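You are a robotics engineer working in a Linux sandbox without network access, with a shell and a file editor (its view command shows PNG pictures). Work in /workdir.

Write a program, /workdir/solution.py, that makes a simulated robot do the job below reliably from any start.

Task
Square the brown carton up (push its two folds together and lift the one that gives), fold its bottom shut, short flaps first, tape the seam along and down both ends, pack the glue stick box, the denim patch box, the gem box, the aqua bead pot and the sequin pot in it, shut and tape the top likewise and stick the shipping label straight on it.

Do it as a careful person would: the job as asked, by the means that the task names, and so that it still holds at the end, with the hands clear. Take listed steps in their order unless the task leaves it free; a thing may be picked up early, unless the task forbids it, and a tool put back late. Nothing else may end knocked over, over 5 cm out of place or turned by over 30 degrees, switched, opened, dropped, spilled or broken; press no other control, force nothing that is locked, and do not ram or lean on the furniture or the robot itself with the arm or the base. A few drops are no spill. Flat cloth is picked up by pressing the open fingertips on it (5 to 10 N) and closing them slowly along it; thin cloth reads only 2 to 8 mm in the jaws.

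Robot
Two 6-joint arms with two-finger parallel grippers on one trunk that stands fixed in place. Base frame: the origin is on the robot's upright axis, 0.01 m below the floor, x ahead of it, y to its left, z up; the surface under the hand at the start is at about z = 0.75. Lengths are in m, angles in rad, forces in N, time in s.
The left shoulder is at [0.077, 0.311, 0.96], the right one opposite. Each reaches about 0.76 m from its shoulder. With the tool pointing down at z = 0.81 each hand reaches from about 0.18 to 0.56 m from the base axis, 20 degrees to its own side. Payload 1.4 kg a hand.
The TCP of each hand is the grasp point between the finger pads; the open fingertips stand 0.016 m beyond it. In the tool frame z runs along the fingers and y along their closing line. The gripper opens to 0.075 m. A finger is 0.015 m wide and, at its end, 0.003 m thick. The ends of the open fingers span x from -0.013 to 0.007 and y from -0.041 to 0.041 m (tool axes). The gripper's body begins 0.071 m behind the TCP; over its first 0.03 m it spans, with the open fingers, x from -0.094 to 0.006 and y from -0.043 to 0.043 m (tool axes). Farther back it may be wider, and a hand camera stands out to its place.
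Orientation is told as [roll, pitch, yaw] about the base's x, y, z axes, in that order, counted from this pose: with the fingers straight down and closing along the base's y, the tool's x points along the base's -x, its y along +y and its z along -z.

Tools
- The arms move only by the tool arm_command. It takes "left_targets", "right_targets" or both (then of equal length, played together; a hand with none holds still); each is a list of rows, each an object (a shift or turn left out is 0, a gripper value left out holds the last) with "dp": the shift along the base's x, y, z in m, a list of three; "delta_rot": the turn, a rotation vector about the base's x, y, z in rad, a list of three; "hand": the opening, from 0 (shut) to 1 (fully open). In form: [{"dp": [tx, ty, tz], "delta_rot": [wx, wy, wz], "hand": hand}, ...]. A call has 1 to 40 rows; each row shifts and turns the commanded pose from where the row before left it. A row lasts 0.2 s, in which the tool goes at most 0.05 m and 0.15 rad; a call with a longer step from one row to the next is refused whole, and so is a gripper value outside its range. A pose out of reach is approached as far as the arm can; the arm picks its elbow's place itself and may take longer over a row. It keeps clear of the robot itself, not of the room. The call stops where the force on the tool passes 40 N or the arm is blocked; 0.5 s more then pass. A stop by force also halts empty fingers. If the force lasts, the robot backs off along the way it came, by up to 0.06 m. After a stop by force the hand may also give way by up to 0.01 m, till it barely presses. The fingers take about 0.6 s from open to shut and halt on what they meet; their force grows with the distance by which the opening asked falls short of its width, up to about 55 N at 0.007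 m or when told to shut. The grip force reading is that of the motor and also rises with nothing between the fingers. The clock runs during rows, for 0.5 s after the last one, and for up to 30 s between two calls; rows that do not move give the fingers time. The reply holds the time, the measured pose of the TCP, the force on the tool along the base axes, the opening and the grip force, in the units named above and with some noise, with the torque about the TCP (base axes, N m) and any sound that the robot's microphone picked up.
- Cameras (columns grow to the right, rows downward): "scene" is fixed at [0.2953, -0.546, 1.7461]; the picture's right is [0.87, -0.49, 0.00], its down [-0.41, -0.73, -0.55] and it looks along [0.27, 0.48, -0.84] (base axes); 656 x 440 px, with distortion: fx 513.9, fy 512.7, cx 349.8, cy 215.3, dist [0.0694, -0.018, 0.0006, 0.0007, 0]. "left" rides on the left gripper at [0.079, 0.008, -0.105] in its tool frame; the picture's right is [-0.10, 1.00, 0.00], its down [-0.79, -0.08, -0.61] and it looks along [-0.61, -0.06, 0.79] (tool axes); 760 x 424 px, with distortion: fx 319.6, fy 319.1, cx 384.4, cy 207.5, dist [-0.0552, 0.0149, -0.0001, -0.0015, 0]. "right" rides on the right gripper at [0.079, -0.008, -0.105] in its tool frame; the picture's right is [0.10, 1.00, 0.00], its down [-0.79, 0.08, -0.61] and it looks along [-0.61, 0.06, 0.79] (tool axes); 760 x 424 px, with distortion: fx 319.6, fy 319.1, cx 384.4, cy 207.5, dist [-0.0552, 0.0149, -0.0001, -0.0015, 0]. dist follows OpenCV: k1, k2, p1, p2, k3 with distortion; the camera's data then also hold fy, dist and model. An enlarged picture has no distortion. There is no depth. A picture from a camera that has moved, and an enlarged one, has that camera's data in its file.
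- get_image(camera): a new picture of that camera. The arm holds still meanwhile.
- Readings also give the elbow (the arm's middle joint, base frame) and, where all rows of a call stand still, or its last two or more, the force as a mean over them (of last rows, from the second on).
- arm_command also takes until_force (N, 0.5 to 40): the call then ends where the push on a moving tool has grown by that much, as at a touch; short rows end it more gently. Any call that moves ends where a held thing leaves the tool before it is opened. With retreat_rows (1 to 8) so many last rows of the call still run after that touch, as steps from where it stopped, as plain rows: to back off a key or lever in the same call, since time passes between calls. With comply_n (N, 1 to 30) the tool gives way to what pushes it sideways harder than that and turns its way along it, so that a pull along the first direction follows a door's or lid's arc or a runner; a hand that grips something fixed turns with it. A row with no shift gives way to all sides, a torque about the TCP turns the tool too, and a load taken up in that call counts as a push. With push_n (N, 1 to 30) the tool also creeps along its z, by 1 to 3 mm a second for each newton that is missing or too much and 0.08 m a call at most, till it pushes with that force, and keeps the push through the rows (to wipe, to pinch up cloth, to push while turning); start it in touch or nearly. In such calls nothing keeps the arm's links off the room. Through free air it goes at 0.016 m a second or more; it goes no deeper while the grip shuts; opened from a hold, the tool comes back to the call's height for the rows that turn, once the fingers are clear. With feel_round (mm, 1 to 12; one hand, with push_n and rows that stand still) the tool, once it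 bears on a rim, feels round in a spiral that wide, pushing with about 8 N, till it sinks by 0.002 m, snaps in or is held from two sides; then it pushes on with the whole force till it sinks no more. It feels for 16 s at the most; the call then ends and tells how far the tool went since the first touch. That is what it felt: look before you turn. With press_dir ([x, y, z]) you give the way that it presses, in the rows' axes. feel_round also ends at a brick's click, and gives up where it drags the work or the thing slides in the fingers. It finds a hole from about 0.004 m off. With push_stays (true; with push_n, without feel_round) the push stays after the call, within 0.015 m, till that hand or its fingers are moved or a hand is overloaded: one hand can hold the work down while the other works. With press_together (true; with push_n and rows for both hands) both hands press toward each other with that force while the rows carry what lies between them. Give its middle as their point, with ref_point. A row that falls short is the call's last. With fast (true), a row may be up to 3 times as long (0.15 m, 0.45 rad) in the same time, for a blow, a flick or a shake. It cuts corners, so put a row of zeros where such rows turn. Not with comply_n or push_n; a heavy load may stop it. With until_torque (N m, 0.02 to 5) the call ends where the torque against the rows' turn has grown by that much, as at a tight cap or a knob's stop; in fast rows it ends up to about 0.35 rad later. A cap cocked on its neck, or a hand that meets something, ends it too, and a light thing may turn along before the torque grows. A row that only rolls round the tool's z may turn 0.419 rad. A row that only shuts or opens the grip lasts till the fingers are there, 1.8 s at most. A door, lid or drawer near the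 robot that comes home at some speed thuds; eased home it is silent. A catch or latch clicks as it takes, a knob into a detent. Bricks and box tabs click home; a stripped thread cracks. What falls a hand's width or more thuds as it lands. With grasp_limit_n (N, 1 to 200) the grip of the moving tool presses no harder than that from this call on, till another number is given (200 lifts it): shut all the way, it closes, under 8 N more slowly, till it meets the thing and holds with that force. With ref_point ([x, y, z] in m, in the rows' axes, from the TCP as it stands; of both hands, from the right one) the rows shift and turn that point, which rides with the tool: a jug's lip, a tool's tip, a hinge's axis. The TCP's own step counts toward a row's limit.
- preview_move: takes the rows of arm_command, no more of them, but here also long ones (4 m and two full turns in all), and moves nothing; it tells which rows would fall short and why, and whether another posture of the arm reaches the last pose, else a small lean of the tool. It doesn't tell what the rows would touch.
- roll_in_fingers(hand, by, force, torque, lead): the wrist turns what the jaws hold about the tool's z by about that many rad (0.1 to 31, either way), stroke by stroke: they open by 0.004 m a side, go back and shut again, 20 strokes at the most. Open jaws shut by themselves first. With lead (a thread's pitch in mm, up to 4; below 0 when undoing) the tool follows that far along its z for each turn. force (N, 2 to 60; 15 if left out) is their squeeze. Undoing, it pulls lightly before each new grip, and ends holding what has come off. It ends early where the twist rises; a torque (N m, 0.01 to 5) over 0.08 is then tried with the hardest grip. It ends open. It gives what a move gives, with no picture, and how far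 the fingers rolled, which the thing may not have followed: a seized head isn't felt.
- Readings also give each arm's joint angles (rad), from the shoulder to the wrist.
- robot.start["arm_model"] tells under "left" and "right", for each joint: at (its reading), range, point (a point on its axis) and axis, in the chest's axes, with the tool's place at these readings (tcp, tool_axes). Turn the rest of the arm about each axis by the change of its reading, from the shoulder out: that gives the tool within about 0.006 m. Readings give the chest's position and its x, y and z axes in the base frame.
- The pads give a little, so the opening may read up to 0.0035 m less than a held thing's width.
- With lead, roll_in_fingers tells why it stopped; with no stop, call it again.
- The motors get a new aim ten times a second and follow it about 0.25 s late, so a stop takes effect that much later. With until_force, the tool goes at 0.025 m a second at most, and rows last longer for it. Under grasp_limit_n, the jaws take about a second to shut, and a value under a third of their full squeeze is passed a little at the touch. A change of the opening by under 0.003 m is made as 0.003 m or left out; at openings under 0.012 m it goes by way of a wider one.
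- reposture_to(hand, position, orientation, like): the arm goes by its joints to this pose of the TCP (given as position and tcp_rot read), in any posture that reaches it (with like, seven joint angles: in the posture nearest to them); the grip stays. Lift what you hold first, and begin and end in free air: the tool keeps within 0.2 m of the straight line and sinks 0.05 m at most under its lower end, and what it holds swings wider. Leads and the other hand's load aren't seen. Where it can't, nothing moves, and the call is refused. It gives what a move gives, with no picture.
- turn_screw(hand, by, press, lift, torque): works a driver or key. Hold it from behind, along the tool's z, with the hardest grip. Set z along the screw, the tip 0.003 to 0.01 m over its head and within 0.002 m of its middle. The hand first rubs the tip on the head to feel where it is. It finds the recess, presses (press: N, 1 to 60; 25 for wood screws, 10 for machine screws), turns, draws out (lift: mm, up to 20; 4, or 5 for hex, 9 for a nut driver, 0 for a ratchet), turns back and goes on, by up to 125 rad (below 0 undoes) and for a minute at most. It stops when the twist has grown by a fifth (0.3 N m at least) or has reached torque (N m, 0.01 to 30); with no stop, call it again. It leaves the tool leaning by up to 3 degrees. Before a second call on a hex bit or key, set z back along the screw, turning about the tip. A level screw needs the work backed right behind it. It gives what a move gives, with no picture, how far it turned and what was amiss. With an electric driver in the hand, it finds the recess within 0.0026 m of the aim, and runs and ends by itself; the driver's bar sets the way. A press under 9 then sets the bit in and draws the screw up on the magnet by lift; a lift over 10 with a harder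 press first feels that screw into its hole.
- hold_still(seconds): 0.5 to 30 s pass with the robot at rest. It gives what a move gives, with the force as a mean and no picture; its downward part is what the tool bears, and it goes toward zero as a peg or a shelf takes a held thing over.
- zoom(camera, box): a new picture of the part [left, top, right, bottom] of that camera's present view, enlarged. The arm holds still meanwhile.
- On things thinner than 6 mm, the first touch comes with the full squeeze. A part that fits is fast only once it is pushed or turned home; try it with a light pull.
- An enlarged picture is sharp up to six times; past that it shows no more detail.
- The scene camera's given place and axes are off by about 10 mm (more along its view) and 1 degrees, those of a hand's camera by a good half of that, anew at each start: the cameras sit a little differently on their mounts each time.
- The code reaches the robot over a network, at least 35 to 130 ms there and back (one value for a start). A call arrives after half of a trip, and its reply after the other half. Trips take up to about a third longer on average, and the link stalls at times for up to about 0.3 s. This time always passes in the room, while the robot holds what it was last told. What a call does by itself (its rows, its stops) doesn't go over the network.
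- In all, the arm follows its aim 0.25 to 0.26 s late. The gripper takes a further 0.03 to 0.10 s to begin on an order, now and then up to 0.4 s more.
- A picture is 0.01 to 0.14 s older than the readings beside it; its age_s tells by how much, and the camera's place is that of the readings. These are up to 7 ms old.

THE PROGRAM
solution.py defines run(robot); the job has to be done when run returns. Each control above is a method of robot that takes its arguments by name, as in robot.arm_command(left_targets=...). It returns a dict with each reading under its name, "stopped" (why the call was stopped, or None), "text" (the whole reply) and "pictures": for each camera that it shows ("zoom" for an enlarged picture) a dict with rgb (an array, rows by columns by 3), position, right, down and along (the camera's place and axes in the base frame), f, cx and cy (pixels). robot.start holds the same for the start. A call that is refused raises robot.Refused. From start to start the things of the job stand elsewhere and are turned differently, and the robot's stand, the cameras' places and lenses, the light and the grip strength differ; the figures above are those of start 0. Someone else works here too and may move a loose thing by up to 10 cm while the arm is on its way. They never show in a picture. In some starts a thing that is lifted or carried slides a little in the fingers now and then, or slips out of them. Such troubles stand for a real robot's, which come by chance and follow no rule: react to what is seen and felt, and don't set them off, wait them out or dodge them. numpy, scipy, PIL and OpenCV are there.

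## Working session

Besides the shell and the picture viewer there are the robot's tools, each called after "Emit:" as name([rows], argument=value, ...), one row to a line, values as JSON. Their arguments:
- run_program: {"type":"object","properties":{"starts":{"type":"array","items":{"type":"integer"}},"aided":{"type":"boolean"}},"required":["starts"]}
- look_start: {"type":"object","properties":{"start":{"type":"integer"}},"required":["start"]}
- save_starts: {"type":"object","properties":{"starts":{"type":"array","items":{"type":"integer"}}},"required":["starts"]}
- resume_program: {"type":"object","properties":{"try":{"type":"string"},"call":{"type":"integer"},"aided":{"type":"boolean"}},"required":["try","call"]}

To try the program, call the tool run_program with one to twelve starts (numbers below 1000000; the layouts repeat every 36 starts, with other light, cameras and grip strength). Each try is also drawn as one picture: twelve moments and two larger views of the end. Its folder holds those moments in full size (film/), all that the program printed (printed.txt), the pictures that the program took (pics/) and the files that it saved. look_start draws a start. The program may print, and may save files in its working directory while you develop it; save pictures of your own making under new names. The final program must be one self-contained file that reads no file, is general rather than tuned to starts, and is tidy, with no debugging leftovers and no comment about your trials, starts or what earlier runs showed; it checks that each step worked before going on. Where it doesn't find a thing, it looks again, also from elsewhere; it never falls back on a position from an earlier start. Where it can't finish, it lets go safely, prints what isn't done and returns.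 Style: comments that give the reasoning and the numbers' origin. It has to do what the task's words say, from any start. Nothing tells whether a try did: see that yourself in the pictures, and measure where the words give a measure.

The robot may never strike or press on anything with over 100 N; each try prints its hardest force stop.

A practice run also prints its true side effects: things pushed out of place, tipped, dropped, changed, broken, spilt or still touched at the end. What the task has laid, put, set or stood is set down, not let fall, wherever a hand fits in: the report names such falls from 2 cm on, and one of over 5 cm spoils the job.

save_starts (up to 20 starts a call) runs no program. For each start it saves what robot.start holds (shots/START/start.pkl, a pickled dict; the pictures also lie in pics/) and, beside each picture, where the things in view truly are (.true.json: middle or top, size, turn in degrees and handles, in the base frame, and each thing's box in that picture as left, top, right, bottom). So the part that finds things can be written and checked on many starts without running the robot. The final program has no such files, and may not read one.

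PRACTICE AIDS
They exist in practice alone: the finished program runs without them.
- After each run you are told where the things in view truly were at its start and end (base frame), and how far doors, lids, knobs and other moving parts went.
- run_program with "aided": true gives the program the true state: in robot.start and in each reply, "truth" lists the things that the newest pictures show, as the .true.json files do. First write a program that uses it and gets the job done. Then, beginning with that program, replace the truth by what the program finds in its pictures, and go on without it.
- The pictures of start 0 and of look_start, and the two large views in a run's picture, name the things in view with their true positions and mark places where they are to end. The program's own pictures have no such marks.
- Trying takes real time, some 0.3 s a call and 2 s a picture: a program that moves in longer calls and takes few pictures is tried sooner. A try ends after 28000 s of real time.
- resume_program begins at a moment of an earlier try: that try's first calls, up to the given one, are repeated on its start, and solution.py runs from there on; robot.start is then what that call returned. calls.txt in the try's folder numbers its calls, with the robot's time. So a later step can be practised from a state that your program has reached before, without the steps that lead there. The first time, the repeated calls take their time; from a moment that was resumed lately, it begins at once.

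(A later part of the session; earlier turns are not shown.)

Emit:
run_program(starts=[1008,1014,1023,1032,112,131,1009,1010,1012,1013,1015,1065], aided=true)

```text
start 1008: the program ran to its end; ended at 2336 s after 1197 calls; force stops 0; side effects: none; picture: runs/078_start1008/film.png
truly, at the start (base frame, m): brown carton middle [0.478, -0.066, 0.739], turned -73.0 degrees; glue stick box middle [0.406, 0.19, 0.758], turned 91.0 degrees; brown carton inside top [0.435, -0.079, 0.826], turned -73.0 degrees; denim patch box middle [0.486, 0.192, 0.757], turned 91.0 degrees; gem box middle [0.568, 0.193, 0.759], turned 91.0 degrees; aqua bead pot middle [0.647, 0.149, 0.765], turned 91.0 degrees; sequin pot middle [0.645, 0.239, 0.765], turned 91.0 degrees; shipping label middle [0.696, -0.415, 0.813], turned -90.0 degrees; brown carton front bottom flap middle [0.388, -0.094, 0.739], turned to 0.0 degrees (shut 90.0, open 0.0); brown carton left bottom flap middle [0.381, -0.059, 0.746], turned to 0.0 degrees (shut 90.0, open 0.0); brown carton back bottom flap middle [0.439, -0.256, 0.749], turned to 0.0 degrees (shut 90.0, open 0.0); brown carton left wall middle [0.467, -0.032, 0.746], turned to 2.0 degrees (shut 90.0, open 0.0); brown carton back wall middle [0.528, -0.228, 0.749], turned to 178.0 degrees (shut 90.0, open 0.0); brown carton left top flap middle [0.553, -0.006, 0.746], turned to 0.0 degrees (shut 90.0, open 0.0); brown carton front top flap middle [0.567, -0.038, 0.739], turned to 0.0 degrees (shut 90.0, open 0.0); brown carton back top flap middle [0.618, -0.2, 0.749], turned to 0.0 degrees (shut 90.0, open 0.0)
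truly, at the end (base frame, m): brown carton middle [0.501, -0.013, 0.79], turned -39.0 degrees; sequin pot middle [0.645, 0.239, 0.765], turned 91.0 degrees; shipping label middle [0.395, -0.093, 0.843], turned -128.0 degrees; red tape gun middle [0.485, -0.474, 0.767], turned -11.0 degrees; brown carton back wall middle [0.39, -0.147, 0.79], turned to 89.4 degrees (shut 90.0, open 0.0); brown carton back top flap middle [0.417, -0.113, 0.841], turned to 90.2 degrees (shut 90.0, open 0.0); brown carton right top flap middle [0.507, -0.129, 0.837], turned to 89.9 degrees (shut 90.0, open 0.0)
truly, parts that move: brown carton front bottom flap turns from 90 (shut) to 0 (open) degrees: 0 at the start, -1.4 to 90.4 on the way, 90 at the end; brown carton left bottom flap turns from 90 (shut) to 0 (open) degrees: 0 at the start, -6.1 to 145.1 on the way, 89.7 at the end; brown carton back bottom flap turns from 90 (shut) to 0 (open) degrees: 0 at the start, -1.9 to 90.4 on the way, 90 at the end; brown carton left wall turns from 90 (shut) to 0 (open) degrees: 2 at the start, 2 to 134.7 on the way, 90.6 at the end; brown carton back wall turns from 90 (shut) to 0 (open) degrees: 178 at the start, 45.3 to 178 on the way, 89.4 at the end; brown carton left top flap turns from 90 (shut) to 0 (open) degrees: 0 at the start, -53.2 to 135.7 on the way, 89.9 at the end; brown carton front top flap turns from 90 (shut) to 0 (open) degrees: 0 at the start, -3.7 to 90.3 on the way, 89.4 at the end; brown carton back top flap turns from 90 (shut) to 0 (open) degrees: 0 at the start, 0 to 90.3 on the way, 90.2 at the end

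start 1014: the program ran to its end; ended at 2023 s after 1041 calls; force stops 0; side effects: none; picture: runs/078_start1014/film.png
truly, at the start (base frame, m): brown carton middle [0.521, -0.092, 0.747], turned -96.0 degrees; glue stick box middle [0.61, 0.222, 0.766], turned -88.0 degrees; brown carton inside top [0.477, -0.087, 0.834], turned -96.0 degrees; denim patch box middle [0.53, 0.218, 0.765], turned -88.0 degrees; gem box middle [0.448, 0.215, 0.767], turned -88.0 degrees; aqua bead pot middle [0.369, 0.256, 0.773], turned -88.0 degrees; sequin pot middle [0.372, 0.166, 0.773], turned -88.0 degrees; shipping label middle [0.709, -0.388, 0.821], turned -91.0 degrees; brown carton right bottom flap middle [0.41, -0.286, 0.75], turned to -0.0 degrees (shut 90.0, open 0.0); red tape gun middle [0.499, -0.489, 0.775], turned 2.0 degrees; brown carton back bottom flap middle [0.41, -0.251, 0.757], turned to 0.0 degrees (shut 90.0, open 0.0); brown carton right wall middle [0.499, -0.296, 0.75], turned to 2.0 degrees (shut 90.0, open 0.0); brown carton back wall middle [0.503, -0.261, 0.757], turned to 178.0 degrees (shut 90.0, open 0.0); order board middle [0.49, 0.217, 0.75], turned -88.0 degrees; brown carton right top flap middle [0.589, -0.305, 0.75], turned to -0.0 degrees (shut 90.0, open 0.0); brown carton back top flap middle [0.597, -0.271, 0.757], turned to 0.0 degrees (shut 90.0, open 0.0)
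truly, at the end (base frame, m): brown carton middle [0.388, -0.123, 0.798], turned 140.0 degrees; shipping label middle [0.395, -0.075, 0.851], turned -129.0 degrees; red tape gun middle [0.503, -0.49, 0.775], turned 2.0 degrees; order board middle [0.491, 0.216, 0.75], turned -88.0 degrees; brown carton front top flap middle [0.416, -0.09, 0.849], turned to 90.2 degrees (shut 90.0, open 0.0)
truly, parts that move: brown carton right bottom flap turns from 90 (shut) to 0 (open) degrees: -0 at the start, -2 to 154.5 on the way, 89.7 at the end; brown carton back bottom flap turns from 90 (shut) to 0 (open) degrees: 0 at the start, -9.5 to 90.4 on the way, 90 at the end; brown carton right wall turns from 90 (shut) to 0 (open) degrees: 2 at the start, 2 to 91.3 on the way, 90.5 at the end; brown carton back wall turns from 90 (shut) to 0 (open) degrees: 178 at the start, 45 to 178 on the way, 89.5 at the end; brown carton right top flap turns from 90 (shut) to 0 (open) degrees: -0 at the start, -53.4 to 141.4 on the way, 89.9 at the end; brown carton back top flap turns from 90 (shut) to 0 (open) degrees: 0 at the start, -7.3 to 90.3 on the way, 89.4 at the end; brown carton left bottom flap turns from 90 (shut) to 0 (open) degrees: 0 at the start, -1.3 to 142.7 on the way, 89.7 at the end; brown carton front bottom flap turns from 90 (shut) to 0 (open) degrees: 0 at the start, -1.4 to 90.3 on the way, 90 at the end

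start 1023: the program ran to its end; ended at 1550 s after 757 calls; force stops 1, the hardest at 40 N; side effects: none; picture: runs/078_start1023/film.png
truly, at the start (base frame, m): brown carton middle [0.377, 0.097, 0.739], turned -86.0 degrees; glue stick box middle [0.472, 0.344, 0.757], turned -88.0 degrees; brown carton inside top [0.332, 0.093, 0.826], turned -86.0 degrees; denim patch box middle [0.392, 0.34, 0.756], turned -88.0 degrees; gem box middle [0.31, 0.337, 0.758], turned -88.0 degrees; aqua bead pot middle [0.23, 0.379, 0.764], turned -88.0 degrees; sequin pot middle [0.234, 0.289, 0.764], turned -88.0 degrees; shipping label middle [0.6, -0.207, 0.812], turned -87.0 degrees; brown carton front bottom flap middle [0.283, 0.09, 0.739], turned to 0.0 degrees (shut 90.0, open 0.0); brown carton back bottom flap middle [0.296, -0.08, 0.749], turned to 0.0 degrees (shut 90.0, open 0.0); brown carton left bottom flap middle [0.284, 0.125, 0.746], turned to 0.0 degrees (shut 90.0, open 0.0); order board middle [0.352, 0.339, 0.741], turned -88.0 degrees; brown carton right bottom flap middle [0.303, -0.115, 0.742], turned to -0.0 degrees (shut 90.0, open 0.0); brown carton back wall middle [0.39, -0.073, 0.749], turned to 178.0 degrees (shut 90.0, open 0.0); brown carton left wall middle [0.374, 0.132, 0.746], turned to 2.0 degrees (shut 90.0, open 0.0); brown carton right wall middle [0.392, -0.108, 0.742], turned to 2.0 degrees (shut 90.0, open 0.0)
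truly, at the end (base frame, m): brown carton middle [0.485, -0.013, 0.874], turned -55.0 degrees; glue stick box middle [0.472, 0.344, 0.757], turned -88.0 degrees; brown carton inside top [0.557, 0.036, 0.918], turned -55.0 degrees; denim patch box middle [0.392, 0.34, 0.756], turned -88.0 degrees; gem box middle [0.31, 0.337, 0.758], turned -88.0 degrees; aqua bead pot middle [0.23, 0.379, 0.764], turned -88.0 degrees; sequin pot middle [0.234, 0.289, 0.764], turned -88.0 degrees; shipping label middle [0.6, -0.207, 0.812], turned -87.0 degrees; red tape gun middle [0.405, -0.529, 0.766], turned 38.0 degrees; order board middle [0.352, 0.339, 0.741], turned -88.0 degrees; denim shorts middle [0.508, 0.593, 0.771], its own corners (two of the hem, then the upper outer ends) [[0.5, 0.547, 0.739], [0.629, 0.565, 0.739], [0.62, 0.669, 0.743], [0.471, 0.684, 0.739]], the middle of its top edge [0.581, 0.619, 0.739], 18% lying open; brown carton left wall middle [0.486, 0.138, 0.874], turned to 91.1 degrees (shut 90.0, open 0.0); brown carton left bottom flap middle [0.512, 0.103, 0.915], turned to 96.8 degrees (shut 90.0, open 0.0)
truly, parts that move: brown carton front bottom flap turns from 90 (shut) to 0 (open) degrees: 0 at the start, -1.5 to 90.5 on the way, 90.3 at the end; brown carton back bottom flap turns from 90 (shut) to 0 (open) degrees: 0 at the start, -7.1 to 90.4 on the way, 90.3 at the end; brown carton left bottom flap turns from 90 (shut) to 0 (open) degrees: 0 at the start, -0.3 to 159.1 on the way, 96.8 at the end; brown carton right bottom flap turns from 90 (shut) to 0 (open) degrees: -0 at the start, -0 to 153.2 on the way, 93.2 at the end; brown carton back wall turns from 90 (shut) to 0 (open) degrees: 178 at the start, 45 to 178 on the way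, 88.9 at the end; brown carton left wall turns from 90 (shut) to 0 (open) degrees: 2 at the start, 2 to 135 on the way, 91.1 at the end; brown carton right wall turns from 90 (shut) to 0 (open) degrees: 2 at the start, 2 to 135 on the way, 91.1 at the end; brown carton left top flap turns from 90 (shut) to 0 (open) degrees: 0 at the start, 0 to 2.2 on the way, 1.5 at the end

start 1032: the program ran to its end; ended at 2244 s after 1151 calls; force stops 0; side effects: none; picture: runs/078_start1032/film.png
truly, at the start (base frame, m): brown carton middle [0.485, 0.009, 0.737], turned -106.0 degrees; glue stick box middle [0.389, 0.277, 0.755], turned 83.0 degrees; brown carton inside top [0.442, 0.021, 0.824], turned -106.0 degrees; denim patch box middle [0.468, 0.267, 0.754], turned 83.0 degrees; gem box middle [0.549, 0.257, 0.756], turned 83.0 degrees; aqua bead pot middle [0.621, 0.203, 0.762], turned 83.0 degrees; sequin pot middle [0.632, 0.292, 0.762], turned 83.0 degrees; shipping label middle [0.694, -0.367, 0.81], turned -90.0 degrees; brown carton back bottom flap middle [0.349, -0.129, 0.747], turned to 0.0 degrees (shut 90.0, open 0.0); brown carton right bottom flap middle [0.344, -0.164, 0.74], turned to -0.0 degrees (shut 90.0, open 0.0); order board middle [0.508, 0.262, 0.739], turned 83.0 degrees; brown carton front bottom flap middle [0.395, 0.035, 0.737], turned to 0.0 degrees (shut 90.0, open 0.0); brown carton left bottom flap middle [0.408, 0.067, 0.744], turned to 0.0 degrees (shut 90.0, open 0.0); brown carton back wall middle [0.44, -0.154, 0.747], turned to 178.0 degrees (shut 90.0, open 0.0); brown carton right wall middle [0.43, -0.188, 0.74], turned to 2.0 degrees (shut 90.0, open 0.0); brown carton left wall middle [0.495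, 0.043, 0.744], turned to 2.0 degrees (shut 90.0, open 0.0)
truly, at the end (base frame, m): brown carton middle [0.416, -0.11, 0.788], turned 145.0 degrees; shipping label middle [0.416, -0.055, 0.84], turned -124.0 degrees; red tape gun middle [0.461, -0.49, 0.764], turned -5.0 degrees; order board middle [0.512, 0.261, 0.739], turned 83.0 degrees
truly, parts that move: brown carton back bottom flap turns from 90 (shut) to 0 (open) degrees: 0 at the start, -9.2 to 90.6 on the way, 90 at the end; brown carton right bottom flap turns from 90 (shut) to 0 (open) degrees: -0 at the start, -4.2 to 161.7 on the way, 89.7 at the end; brown carton front bottom flap turns from 90 (shut) to 0 (open) degrees: 0 at the start, -1.4 to 90.4 on the way, 90 at the end; brown carton left bottom flap turns from 90 (shut) to 0 (open) degrees: 0 at the start, -0.3 to 150.8 on the way, 89.7 at the end; brown carton back wall turns from 90 (shut) to 0 (open) degrees: 178 at the start, 46.5 to 178 on the way, 90.5 at the end; brown carton right wall turns from 90 (shut) to 0 (open) degrees: 2 at the start, 2 to 133.5 on the way, 89.5 at the end; brown carton left wall turns from 90 (shut) to 0 (open) degrees: 2 at the start, 2 to 133.5 on the way, 89.5 at the end; brown carton back top flap turns from 90 (shut) to 0 (open) degrees: 0 at the start, -9.5 to 90.3 on the way, 89.7 at the end

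start 112: the program ran to its end; ended at 2052 s after 1063 calls; force stops 0; side effects: none; picture: runs/078_start112/film.png
truly, at the start (base frame, m): brown carton middle [0.529, -0.127, 0.74], turned -90.0 degrees; glue stick box middle [0.679, 0.164, 0.759], turned -87.0 degrees; brown carton inside top [0.485, -0.127, 0.827], turned -90.0 degrees; denim patch box middle [0.599, 0.159, 0.758], turned -87.0 degrees; gem box middle [0.518, 0.155, 0.76], turned -87.0 degrees; aqua bead pot middle [0.437, 0.195, 0.766], turned -87.0 degrees; sequin pot middle [0.442, 0.105, 0.766], turned -87.0 degrees; shipping label middle [0.76, -0.427, 0.814], turned -99.0 degrees; brown carton back bottom flap middle [0.436, -0.297, 0.75], turned to 0.0 degrees (shut 90.0, open 0.0); brown carton front bottom flap middle [0.436, -0.127, 0.74], turned to 0.0 degrees (shut 90.0, open 0.0); brown carton left bottom flap middle [0.439, -0.092, 0.747], turned to 0.0 degrees (shut 90.0, open 0.0); brown carton right bottom flap middle [0.44, -0.332, 0.743], turned to -0.0 degrees (shut 90.0, open 0.0); brown carton back wall middle [0.53, -0.297, 0.75], turned to 178.0 degrees (shut 90.0, open 0.0); brown carton left wall middle [0.529, -0.092, 0.747], turned to 2.0 degrees (shut 90.0, open 0.0); brown carton right wall middle [0.53, -0.332, 0.743], turned to 2.0 degrees (shut 90.0, open 0.0); brown carton back top flap middle [0.624, -0.296, 0.75], turned to 0.0 degrees (shut 90.0, open 0.0)
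truly, at the end (base frame, m): brown carton middle [0.385, -0.154, 0.791], turned 146.0 degrees; shipping label middle [0.384, -0.101, 0.844], turned -124.0 degrees; red tape gun middle [0.532, -0.515, 0.768], turned 5.0 degrees; brown carton front top flap middle [0.409, -0.118, 0.842], turned to 90.1 degrees (shut 90.0, open 0.0); brown carton left top flap middle [0.498, -0.125, 0.838], turned to 89.8 degrees (shut 90.0, open 0.0)
truly, parts that move: brown carton back bottom flap turns from 90 (shut) to 0 (open) degrees: 0 at the start, -9 to 90.3 on the way, 90 at the end; brown carton front bottom flap turns from 90 (shut) to 0 (open) degrees: 0 at the start, -2.7 to 90.3 on the way, 90 at the end; brown carton left bottom flap turns from 90 (shut) to 0 (open) degrees: 0 at the start, -1.1 to 151.1 on the way, 89.7 at the end; brown carton right bottom flap turns from 90 (shut) to 0 (open) degrees: -0 at the start, -3.7 to 148.3 on the way, 89.7 at the end; brown carton back wall turns from 90 (shut) to 0 (open) degrees: 178 at the start, 45 to 178 on the way, 90.6 at the end; brown carton left wall turns from 90 (shut) to 0 (open) degrees: 2 at the start, 2 to 135 on the way, 89.4 at the end; brown carton right wall turns from 90 (shut) to 0 (open) degrees: 2 at the start, 2 to 135 on the way, 89.4 at the end; brown carton back top flap turns from 90 (shut) to 0 (open) degrees: 0 at the start, -8.9 to 90.3 on the way, 89.7 at the end

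start 131: the program ran to its end; ended at 2144 s after 1133 calls; force stops 1, the hardest at 40 N; side effects: none; picture: runs/078_start131/film.png
truly, at the start (base frame, m): brown carton middle [0.507, 0.169, 0.744], turned -90.0 degrees; glue stick box middle [0.706, 0.442, 0.762], turned -94.0 degrees; brown carton inside top [0.462, 0.169, 0.831], turned -90.0 degrees; denim patch box middle [0.626, 0.448, 0.761], turned -94.0 degrees; gem box middle [0.544, 0.454, 0.763], turned -94.0 degrees; aqua bead pot middle [0.47, 0.504, 0.769], turned -94.0 degrees; sequin pot middle [0.463, 0.414, 0.769], turned -94.0 degrees; shipping label middle [0.758, -0.11, 0.818], turned -85.0 degrees; brown carton back bottom flap middle [0.412, -0.001, 0.754], turned to 0.0 degrees (shut 90.0, open 0.0); brown carton right bottom flap middle [0.416, -0.036, 0.747], turned to -0.0 degrees (shut 90.0, open 0.0); brown carton front bottom flap middle [0.413, 0.169, 0.744], turned to 0.0 degrees (shut 90.0, open 0.0); brown carton left bottom flap middle [0.417, 0.204, 0.751], turned to 0.0 degrees (shut 90.0, open 0.0); brown carton back wall middle [0.506, -0.001, 0.754], turned to 178.0 degrees (shut 90.0, open 0.0); brown carton right wall middle [0.506, -0.037, 0.747], turned to 2.0 degrees (shut 90.0, open 0.0); brown carton left wall middle [0.507, 0.204, 0.751], turned to 2.0 degrees (shut 90.0, open 0.0); order board middle [0.586, 0.451, 0.746], turned -94.0 degrees
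truly, at the end (base frame, m): brown carton middle [0.405, -0.12, 0.795], turned 144.0 degrees; shipping label middle [0.455, 0.003, 0.848], turned -126.0 degrees; order board middle [0.584, 0.451, 0.746], turned -94.0 degrees; brown carton front top flap middle [0.43, -0.085, 0.845], turned to 90.2 degrees (shut 90.0, open 0.0)
truly, parts that move: brown carton back bottom flap turns from 90 (shut) to 0 (open) degrees: 0 at the start, -7.4 to 90.3 on the way, 90 at the end; brown carton right bottom flap turns from 90 (shut) to 0 (open) degrees: -0 at the start, -6.4 to 150.8 on the way, 89.7 at the end; brown carton front bottom flap turns from 90 (shut) to 0 (open) degrees: 0 at the start, -1.9 to 90.3 on the way, 90 at the end; brown carton left bottom flap turns from 90 (shut) to 0 (open) degrees: 0 at the start, 0 to 148 on the way, 89.7 at the end; brown carton back wall turns from 90 (shut) to 0 (open) degrees: 178 at the start, 46.3 to 178 on the way, 90.7 at the end; brown carton right wall turns from 90 (shut) to 0 (open) degrees: 2 at the start, 2 to 133.7 on the way, 89.3 at the end; brown carton left wall turns from 90 (shut) to 0 (open) degrees: 2 at the start, 2 to 133.7 on the way, 89.3 at the end; brown carton back top flap turns from 90 (shut) to 0 (open) degrees: 0 at the start, -9.6 to 90.3 on the way, 89.4 at the end

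start 1009: the program ran to its end; ended at 1985 s after 979 calls; force stops 0; side effects: none; picture: runs/078_start1009/film.png
truly, at the start (base frame, m): brown carton middle [0.354, 0.058, 0.733], turned -66.0 degrees; glue stick box middle [0.521, 0.338, 0.752], turned -89.0 degrees; brown carton inside top [0.313, 0.04, 0.82], turned -66.0 degrees; denim patch box middle [0.441, 0.337, 0.751], turned -89.0 degrees; gem box middle [0.359, 0.335, 0.753], turned -89.0 degrees; aqua bead pot middle [0.281, 0.379, 0.759], turned -89.0 degrees; sequin pot middle [0.282, 0.289, 0.759], turned -89.0 degrees; shipping label middle [0.573, -0.242, 0.807], turned -111.0 degrees; brown carton left bottom flap middle [0.257, 0.054, 0.74], turned to 0.0 degrees (shut 90.0, open 0.0); brown carton front bottom flap middle [0.268, 0.02, 0.733], turned to 0.0 degrees (shut 90.0, open 0.0); brown carton left wall middle [0.339, 0.09, 0.74], turned to 2.0 degrees (shut 90.0, open 0.0); brown carton back bottom flap middle [0.335, -0.136, 0.743], turned to 0.0 degrees (shut 90.0, open 0.0); brown carton left top flap middle [0.422, 0.126, 0.74], turned to 0.0 degrees (shut 90.0, open 0.0); brown carton front top flap middle [0.44, 0.095, 0.733], turned to 0.0 degrees (shut 90.0, open 0.0); brown carton back wall middle [0.421, -0.098, 0.743], turned to 178.0 degrees (shut 90.0, open 0.0); brown carton back top flap middle [0.507, -0.06, 0.743], turned to 0.0 degrees (shut 90.0, open 0.0)
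truly, at the end (base frame, m): brown carton middle [0.448, -0.11, 0.784], turned 152.0 degrees; shipping label middle [0.436, -0.059, 0.837], turned -119.0 degrees; red tape gun middle [0.345, -0.353, 0.761], turned -8.0 degrees; order board middle [0.402, 0.336, 0.736], turned -89.0 degrees; yellow backdrop cloth middle [0.542, -0.663, 0.758], its own corners [[0.489, -0.554, 0.733], [0.549, -0.62, 0.733], [0.599, -0.722, 0.76], [0.587, -0.613, 0.749]], 18% lying open
truly, parts that move: brown carton left bottom flap turns from 90 (shut) to 0 (open) degrees: 0 at the start, 0 to 141.5 on the way, 89.7 at the end; brown carton front bottom flap turns from 90 (shut) to 0 (open) degrees: 0 at the start, -2.9 to 90.3 on the way, 90 at the end; brown carton left wall turns from 90 (shut) to 0 (open) degrees: 2 at the start, 2 to 135 on the way, 89.2 at the end; brown carton back bottom flap turns from 90 (shut) to 0 (open) degrees: 0 at the start, -8 to 90.3 on the way, 90 at the end; brown carton left top flap turns from 90 (shut) to 0 (open) degrees: 0 at the start, -51.3 to 133.7 on the way, 89.9 at the end; brown carton front top flap turns from 90 (shut) to 0 (open) degrees: 0 at the start, -1.5 to 90.3 on the way, 90.2 at the end; brown carton back wall turns from 90 (shut) to 0 (open) degrees: 178 at the start, 45 to 178 on the way, 90.8 at the end; brown carton back top flap turns from 90 (shut) to 0 (open) degrees: 0 at the start, -7.5 to 90.3 on the way, 90.1 at the end

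start 1010: the program ran to its end; ended at 1980 s after 937 calls; force stops 0; side effects: none; picture: runs/078_start1010/film.png
truly, at the start (base frame, m): brown carton middle [0.448, 0.097, 0.747], turned -87.0 degrees; glue stick box middle [0.389, 0.377, 0.766], turned 85.0 degrees; brown carton inside top [0.403, 0.095, 0.834], turned -87.0 degrees; denim patch box middle [0.469, 0.37, 0.765], turned 85.0 degrees; gem box middle [0.55, 0.363, 0.767], turned 85.0 degrees; aqua bead pot middle [0.624, 0.312, 0.773], turned 85.0 degrees; sequin pot middle [0.632, 0.401, 0.773], turned 85.0 degrees; shipping label middle [0.67, -0.236, 0.821], turned -87.0 degrees; brown carton back bottom flap middle [0.363, -0.077, 0.757], turned to 0.0 degrees (shut 90.0, open 0.0); brown carton right bottom flap middle [0.369, -0.112, 0.75], turned to -0.0 degrees (shut 90.0, open 0.0); brown carton front bottom flap middle [0.354, 0.092, 0.747], turned to 0.0 degrees (shut 90.0, open 0.0); brown carton left bottom flap middle [0.356, 0.128, 0.754], turned to 0.0 degrees (shut 90.0, open 0.0); brown carton back wall middle [0.457, -0.072, 0.757], turned to 178.0 degrees (shut 90.0, open 0.0); brown carton right wall middle [0.459, -0.108, 0.75], turned to 2.0 degrees (shut 90.0, open 0.0); brown carton left wall middle [0.446, 0.132, 0.754], turned to 2.0 degrees (shut 90.0, open 0.0); brown carton back top flap middle [0.551, -0.067, 0.757], turned to 0.0 degrees (shut 90.0, open 0.0)
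truly, at the end (base frame, m): brown carton middle [0.376, -0.163, 0.798], turned 135.0 degrees; shipping label middle [0.445, -0.048, 0.851], turned -135.0 degrees; red tape gun middle [0.451, -0.318, 0.775], turned 3.0 degrees; order board middle [0.508, 0.367, 0.75], turned 85.0 degrees; brown carton front top flap middle [0.407, -0.133, 0.849], turned to 90.1 degrees (shut 90.0, open 0.0); brown carton left top flap middle [0.494, -0.158, 0.845], turned to 89.9 degrees (shut 90.0, open 0.0); brown carton left wall middle [0.525, -0.189, 0.798], turned to 90.4 degrees (shut 90.0, open 0.0); denim shorts middle [0.59, 0.604, 0.779], its own corners (two of the hem, then the upper outer ends) [[0.582, 0.558, 0.747], [0.711, 0.574, 0.747], [0.705, 0.678, 0.751], [0.555, 0.696, 0.748]], the middle of its top edge [0.665, 0.629, 0.747], 18% lying open; brown carton front bottom flap middle [0.407, -0.133, 0.747], turned to 90.0 degrees (shut 90.0, open 0.0)
truly, parts that move: brown carton back bottom flap turns from 90 (shut) to 0 (open) degrees: 0 at the start, -7.3 to 90.5 on the way, 90 at the end; brown carton right bottom flap turns from 90 (shut) to 0 (open) degrees: -0 at the start, -4.4 to 154.6 on the way, 89.7 at the end; brown carton front bottom flap turns from 90 (shut) to 0 (open) degrees: 0 at the start, -2.1 to 90.4 on the way, 90 at the end; brown carton left bottom flap turns from 90 (shut) to 0 (open) degrees: 0 at the start, -0.7 to 150.9 on the way, 89.7 at the end; brown carton back wall turns from 90 (shut) to 0 (open) degrees: 178 at the start, 45 to 178 on the way, 89.6 at the end; brown carton right wall turns from 90 (shut) to 0 (open) degrees: 2 at the start, 2 to 135 on the way, 90.4 at the end; brown carton left wall turns from 90 (shut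) to 0 (open) degrees: 2 at the start, 2 to 135 on the way, 90.4 at the end; brown carton back top flap turns from 90 (shut) to 0 (open) degrees: 0 at the start, -8 to 90.3 on the way, 90 at the end

start 1012: the program ran to its end; ended at 2776 s after 1332 calls; force stops 0; side effects: none; picture: runs/078_start1012/film.png
truly, at the start (base frame, m): brown carton middle [0.529, -0.127, 0.736], turned -90.0 degrees; glue stick box middle [0.679, 0.164, 0.754], turned -87.0 degrees; brown carton inside top [0.485, -0.127, 0.822], turned -90.0 degrees; denim patch box middle [0.599, 0.16, 0.753], turned -87.0 degrees; gem box middle [0.517, 0.155, 0.755], turned -87.0 degrees; aqua bead pot middle [0.437, 0.195, 0.761], turned -87.0 degrees; sequin pot middle [0.442, 0.105, 0.761], turned -87.0 degrees; shipping label middle [0.76, -0.427, 0.809], turned -99.0 degrees; brown carton right bottom flap middle [0.44, -0.332, 0.739], turned to -0.0 degrees (shut 90.0, open 0.0); brown carton back bottom flap middle [0.436, -0.297, 0.745], turned to 0.0 degrees (shut 90.0, open 0.0); red tape gun middle [0.533, -0.516, 0.763], turned 6.0 degrees; brown carton right wall middle [0.53, -0.332, 0.739], turned to 2.0 degrees (shut 90.0, open 0.0); brown carton back wall middle [0.53, -0.297, 0.745], turned to 178.0 degrees (shut 90.0, open 0.0)
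truly, at the end (base frame, m): brown carton middle [0.513, -0.067, 0.786], turned -48.0 degrees; shipping label middle [0.462, -0.075, 0.839], turned -137.0 degrees; brown carton back wall middle [0.386, -0.185, 0.786], turned to 90.7 degrees (shut 90.0, open 0.0); brown carton back top flap middle [0.417, -0.156, 0.837], turned to 90.1 degrees (shut 90.0, open 0.0); red tape gun middle [0.537, -0.514, 0.763], turned 4.0 degrees; brown carton right top flap middle [0.502, -0.184, 0.833], turned to 89.8 degrees (shut 90.0, open 0.0); brown carton right wall middle [0.531, -0.216, 0.786], turned to 89.3 degrees (shut 90.0, open 0.0); brown carton back bottom flap middle [0.417, -0.156, 0.736], turned to 90.0 degrees (shut 90.0, open 0.0)
truly, parts that move: brown carton right bottom flap turns from 90 (shut) to 0 (open) degrees: -0 at the start, -2.8 to 151 on the way, 89.7 at the end; brown carton back bottom flap turns from 90 (shut) to 0 (open) degrees: 0 at the start, -7.1 to 90.3 on the way, 90 at the end; brown carton right wall turns from 90 (shut) to 0 (open) degrees: 2 at the start, 2 to 135 on the way, 89.3 at the end; brown carton back wall turns from 90 (shut) to 0 (open) degrees: 178 at the start, 45 to 178 on the way, 90.7 at the end; brown carton left bottom flap turns from 90 (shut) to 0 (open) degrees: 0 at the start, -2.3 to 153.9 on the way, 89.7 at the end; brown carton front bottom flap turns from 90 (shut) to 0 (open) degrees: 0 at the start, -2.4 to 90.4 on the way, 90 at the end; brown carton left wall turns from 90 (shut) to 0 (open) degrees: 2 at the start, 2 to 135 on the way, 89.3 at the end; brown carton left top flap turns from 90 (shut) to 0 (open) degrees: 0 at the start, -54.2 to 141.4 on the way, 89.8 at the end

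start 1013: the program ran to its end; ended at 1778 s after 875 calls; force stops 0; side effects: none; picture: runs/078_start1013/film.png
truly, at the start (base frame, m): brown carton middle [0.493, 0.067, 0.743], turned -82.0 degrees; glue stick box middle [0.588, 0.39, 0.761], turned -75.0 degrees; brown carton inside top [0.448, 0.061, 0.829], turned -82.0 degrees; denim patch box middle [0.511, 0.369, 0.76], turned -75.0 degrees; gem box middle [0.432, 0.348, 0.762], turned -75.0 degrees; aqua bead pot middle [0.345, 0.371, 0.768], turned -75.0 degrees; sequin pot middle [0.368, 0.284, 0.768], turned -75.0 degrees; shipping label middle [0.741, -0.204, 0.816], turned -98.0 degrees; brown carton front bottom flap middle [0.4, 0.054, 0.743], turned to 0.0 degrees (shut 90.0, open 0.0); brown carton back bottom flap middle [0.423, -0.114, 0.752], turned to 0.0 degrees (shut 90.0, open 0.0); brown carton left bottom flap middle [0.399, 0.089, 0.749], turned to 0.0 degrees (shut 90.0, open 0.0); brown carton right bottom flap middle [0.432, -0.149, 0.746], turned to -0.0 degrees (shut 90.0, open 0.0); brown carton back wall middle [0.516, -0.102, 0.752], turned to 178.0 degrees (shut 90.0, open 0.0); brown carton left wall middle [0.488, 0.101, 0.749], turned to 2.0 degrees (shut 90.0, open 0.0); brown carton right wall middle [0.521, -0.137, 0.746], turned to 2.0 degrees (shut 90.0, open 0.0); brown carton front top flap middle [0.586, 0.079, 0.743], turned to 0.0 degrees (shut 90.0, open 0.0)
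truly, at the end (base frame, m): brown carton middle [0.505, -0.019, 0.793], turned -42.0 degrees; shipping label middle [0.457, -0.031, 0.846], turned -130.0 degrees; order board middle [0.473, 0.359, 0.745], turned -75.0 degrees; red tape gun middle [0.515, -0.335, 0.77], turned 7.0 degrees; brown carton back wall middle [0.392, -0.15, 0.793], turned to 90.8 degrees (shut 90.0, open 0.0); brown carton back top flap middle [0.42, -0.118, 0.844], turned to 90.1 degrees (shut 90.0, open 0.0); brown carton right top flap middle [0.507, -0.137, 0.84], turned to 89.9 degrees (shut 90.0, open 0.0)
truly, parts that move: brown carton front bottom flap turns from 90 (shut) to 0 (open) degrees: 0 at the start, -2 to 90.5 on the way, 90 at the end; brown carton back bottom flap turns from 90 (shut) to 0 (open) degrees: 0 at the start, -8.6 to 90.3 on the way, 90 at the end; brown carton left bottom flap turns from 90 (shut) to 0 (open) degrees: 0 at the start, -0.3 to 160.1 on the way, 89.7 at the end; brown carton right bottom flap turns from 90 (shut) to 0 (open) degrees: -0 at the start, -0.3 to 145.5 on the way, 89.7 at the end; brown carton back wall turns from 90 (shut) to 0 (open) degrees: 178 at the start, 45 to 178 on the way, 90.8 at the end; brown carton left wall turns from 90 (shut) to 0 (open) degrees: 2 at the start, 2 to 135 on the way, 89.2 at the end; brown carton right wall turns from 90 (shut) to 0 (open) degrees: 2 at the start, 2 to 135 on the way, 89.2 at the end; brown carton front top flap turns from 90 (shut) to 0 (open) degrees: 0 at the start, -11.4 to 90.3 on the way, 89.9 at the end

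start 1015: the program ran to its end; ended at 2344 s after 1194 calls; force stops 0; side effects: none; picture: runs/078_start1015/film.png
truly, at the start (base frame, m): brown carton middle [0.408, 0.055, 0.748], turned -30.0 degrees; glue stick box middle [0.563, 0.292, 0.766], turned -103.0 degrees; brown carton inside top [0.385, 0.017, 0.835], turned -30.0 degrees; denim patch box middle [0.485, 0.31, 0.765], turned -103.0 degrees; gem box middle [0.405, 0.328, 0.767], turned -103.0 degrees; aqua bead pot middle [0.339, 0.389, 0.773], turned -103.0 degrees; sequin pot middle [0.319, 0.301, 0.773], turned -103.0 degrees; shipping label middle [0.624, -0.244, 0.822], turned -102.0 degrees; brown carton left bottom flap middle [0.332, -0.005, 0.755], turned to 0.0 degrees (shut 90.0, open 0.0); brown carton front bottom flap middle [0.36, -0.026, 0.748], turned to 0.0 degrees (shut 90.0, open 0.0); brown carton left wall middle [0.378, 0.073, 0.755], turned to 2.0 degrees (shut 90.0, open 0.0); brown carton left top flap middle [0.423, 0.15, 0.755], turned to 0.0 degrees (shut 90.0, open 0.0); brown carton front top flap middle [0.456, 0.136, 0.748], turned to 0.0 degrees (shut 90.0, open 0.0); brown carton back bottom flap middle [0.507, -0.112, 0.758], turned to 0.0 degrees (shut 90.0, open 0.0); brown carton back wall middle [0.554, -0.031, 0.758], turned to 178.0 degrees (shut 90.0, open 0.0); order board middle [0.446, 0.319, 0.75], turned -103.0 degrees
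truly, at the end (base frame, m): brown carton middle [0.538, 0.109, 0.799], turned -36.0 degrees; shipping label middle [0.463, 0.001, 0.851], turned -127.0 degrees; red tape gun middle [0.45, -0.384, 0.775], turned -3.0 degrees; order board middle [0.446, 0.319, 0.75], turned -103.0 degrees; brown carton left wall middle [0.388, 0.11, 0.799], turned to 90.4 degrees (shut 90.0, open 0.0); brown carton left top flap middle [0.423, 0.085, 0.846], turned to 89.9 degrees (shut 90.0, open 0.0)
truly, parts that move: brown carton left bottom flap turns from 90 (shut) to 0 (open) degrees: 0 at the start, -4.1 to 153.1 on the way, 89.7 at the end; brown carton front bottom flap turns from 90 (shut) to 0 (open) degrees: 0 at the start, 0 to 90.5 on the way, 90 at the end; brown carton left wall turns from 90 (shut) to 0 (open) degrees: 2 at the start, 2 to 135 on the way, 90.4 at the end; brown carton left top flap turns from 90 (shut) to 0 (open) degrees: 0 at the start, -53.1 to 141.4 on the way, 89.9 at the end; brown carton front top flap turns from 90 (shut) to 0 (open) degrees: 0 at the start, -6.2 to 90.3 on the way, 89.6 at the end; brown carton back bottom flap turns from 90 (shut) to 0 (open) degrees: 0 at the start, -8.8 to 90.3 on the way, 90 at the end; brown carton back wall turns from 90 (shut) to 0 (open) degrees: 178 at the start, 45 to 178 on the way, 89.6 at the end; brown carton right bottom flap turns from 90 (shut) to 0 (open) degrees: -0 at the start, -0.1 to 141.3 on the way, 89.7 at the end

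start 1065: the program ran to its end; ended at 1964 s after 963 calls; force stops 0; side effects: none; picture: runs/078_start1065/film.png
truly, at the start (base frame, m): brown carton middle [0.425, -0.105, 0.749], turned -98.0 degrees; glue stick box middle [0.588, 0.16, 0.768], turned -88.0 degrees; brown carton inside top [0.381, -0.098, 0.836], turned -98.0 degrees; denim patch box middle [0.508, 0.157, 0.767], turned -88.0 degrees; gem box middle [0.426, 0.154, 0.769], turned -88.0 degrees; aqua bead pot middle [0.347, 0.196, 0.775], turned -88.0 degrees; sequin pot middle [0.35, 0.106, 0.775], turned -88.0 degrees; shipping label middle [0.637, -0.413, 0.823], turned -87.0 degrees; brown carton back bottom flap middle [0.307, -0.259, 0.759], turned to 0.0 degrees (shut 90.0, open 0.0); brown carton back wall middle [0.4, -0.273, 0.759], turned to 178.0 degrees (shut 90.0, open 0.0); brown carton front bottom flap middle [0.332, -0.091, 0.749], turned to 0.0 degrees (shut 90.0, open 0.0); brown carton right bottom flap middle [0.306, -0.294, 0.752], turned to -0.0 degrees (shut 90.0, open 0.0); brown carton left bottom flap middle [0.341, -0.057, 0.756], turned to 0.0 degrees (shut 90.0, open 0.0); brown carton left wall middle [0.43, -0.07, 0.756], turned to 2.0 degrees (shut 90.0, open 0.0); brown carton back top flap middle [0.492, -0.287, 0.759], turned to 0.0 degrees (shut 90.0, open 0.0); brown carton front top flap middle [0.517, -0.119, 0.749], turned to 0.0 degrees (shut 90.0, open 0.0)
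truly, at the end (base frame, m): brown carton middle [0.577, -0.084, 0.8], turned -83.0 degrees; shipping label middle [0.449, -0.13, 0.853], turned 7.0 degrees; red tape gun middle [0.405, -0.507, 0.777], turned -16.0 degrees; brown carton right wall middle [0.506, -0.215, 0.8], turned to 90.4 degrees (shut 90.0, open 0.0); brown carton right top flap middle [0.501, -0.172, 0.847], turned to 89.8 degrees (shut 90.0, open 0.0); brown carton back top flap middle [0.447, -0.099, 0.851], turned to 90.1 degrees (shut 90.0, open 0.0); brown carton back wall middle [0.404, -0.105, 0.8], turned to 89.6 degrees (shut 90.0, open 0.0)
truly, parts that move: brown carton back bottom flap turns from 90 (shut) to 0 (open) degrees: 0 at the start, -7.6 to 90.3 on the way, 90 at the end; brown carton back wall turns from 90 (shut) to 0 (open) degrees: 178 at the start, 45.9 to 178 on the way, 89.6 at the end; brown carton front bottom flap turns from 90 (shut) to 0 (open) degrees: 0 at the start, -3.2 to 90.4 on the way, 90 at the end; brown carton right bottom flap turns from 90 (shut) to 0 (open) degrees: -0 at the start, -1 to 147.1 on the way, 89.7 at the end; brown carton left bottom flap turns from 90 (shut) to 0 (open) degrees: 0 at the start, -0.7 to 154.8 on the way, 89.7 at the end; brown carton left wall turns from 90 (shut) to 0 (open) degrees: 2 at the start, 2 to 134.1 on the way, 90.4 at the end; brown carton back top flap turns from 90 (shut) to 0 (open) degrees: 0 at the start, -1.4 to 90.3 on the way, 90.1 at the end; brown carton front top flap turns from 90 (shut) to 0 (open) degrees: 0 at the start, -8.6 to 90.3 on the way, 89.9 at the end
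```

```bash
cd /workdir && for s in 1008 1014 1023 1032 112 131 1009 1010 1012 1013 1015 1065; do echo "== $s: $(tail -n 3 runs/078_start$s/printed.txt | head -2 | cut -c1-100 | tr '\n' '|')"; grep -n '^>P\|BUG\|GAVE' runs/078_start$s/log.txt | cut -c1-170; done
```

```text
== 1008: 
744:>P While packing: the gem box can't be seen.
842:>P While packing: the sequin pot can't be seen.
== 1014: 
== 1023: 
590:>P While packing: the carton can't be made out.
626:>P While packing: the carton has got to where it is hard to reach.
646:>P While packing: the carton can't be made out.
666:>P While packing: the carton can't be made out.
686:>P While packing: the carton can't be made out.
706:>P While packing: the carton can't be made out.
728:>P While packing: the carton can't be made out.
737:> GAVE UP 7
== 1032: 
== 112: 
== 131: 
942:>P While taping the top: a move was cut short (stopped in row 7 (right hand): the held thing left the tool; the commanded pose is now the measured one).
1086:>P While sticking the label on: a move was cut short (stopped in row 2 (left hand): the force on the tool passed its limit at 40 N (the readings are from after the s
== 1009: 
== 1010: 
== 1012: 
856:>P While folding the short top flaps: a short flap springs back.
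974:>P While folding the short top flaps: a short flap springs back.
== 1013: 
== 1015: 
405:>P While folding the long bottom flaps: the fingertip slid off its place on a long flap.
== 1065: 
```

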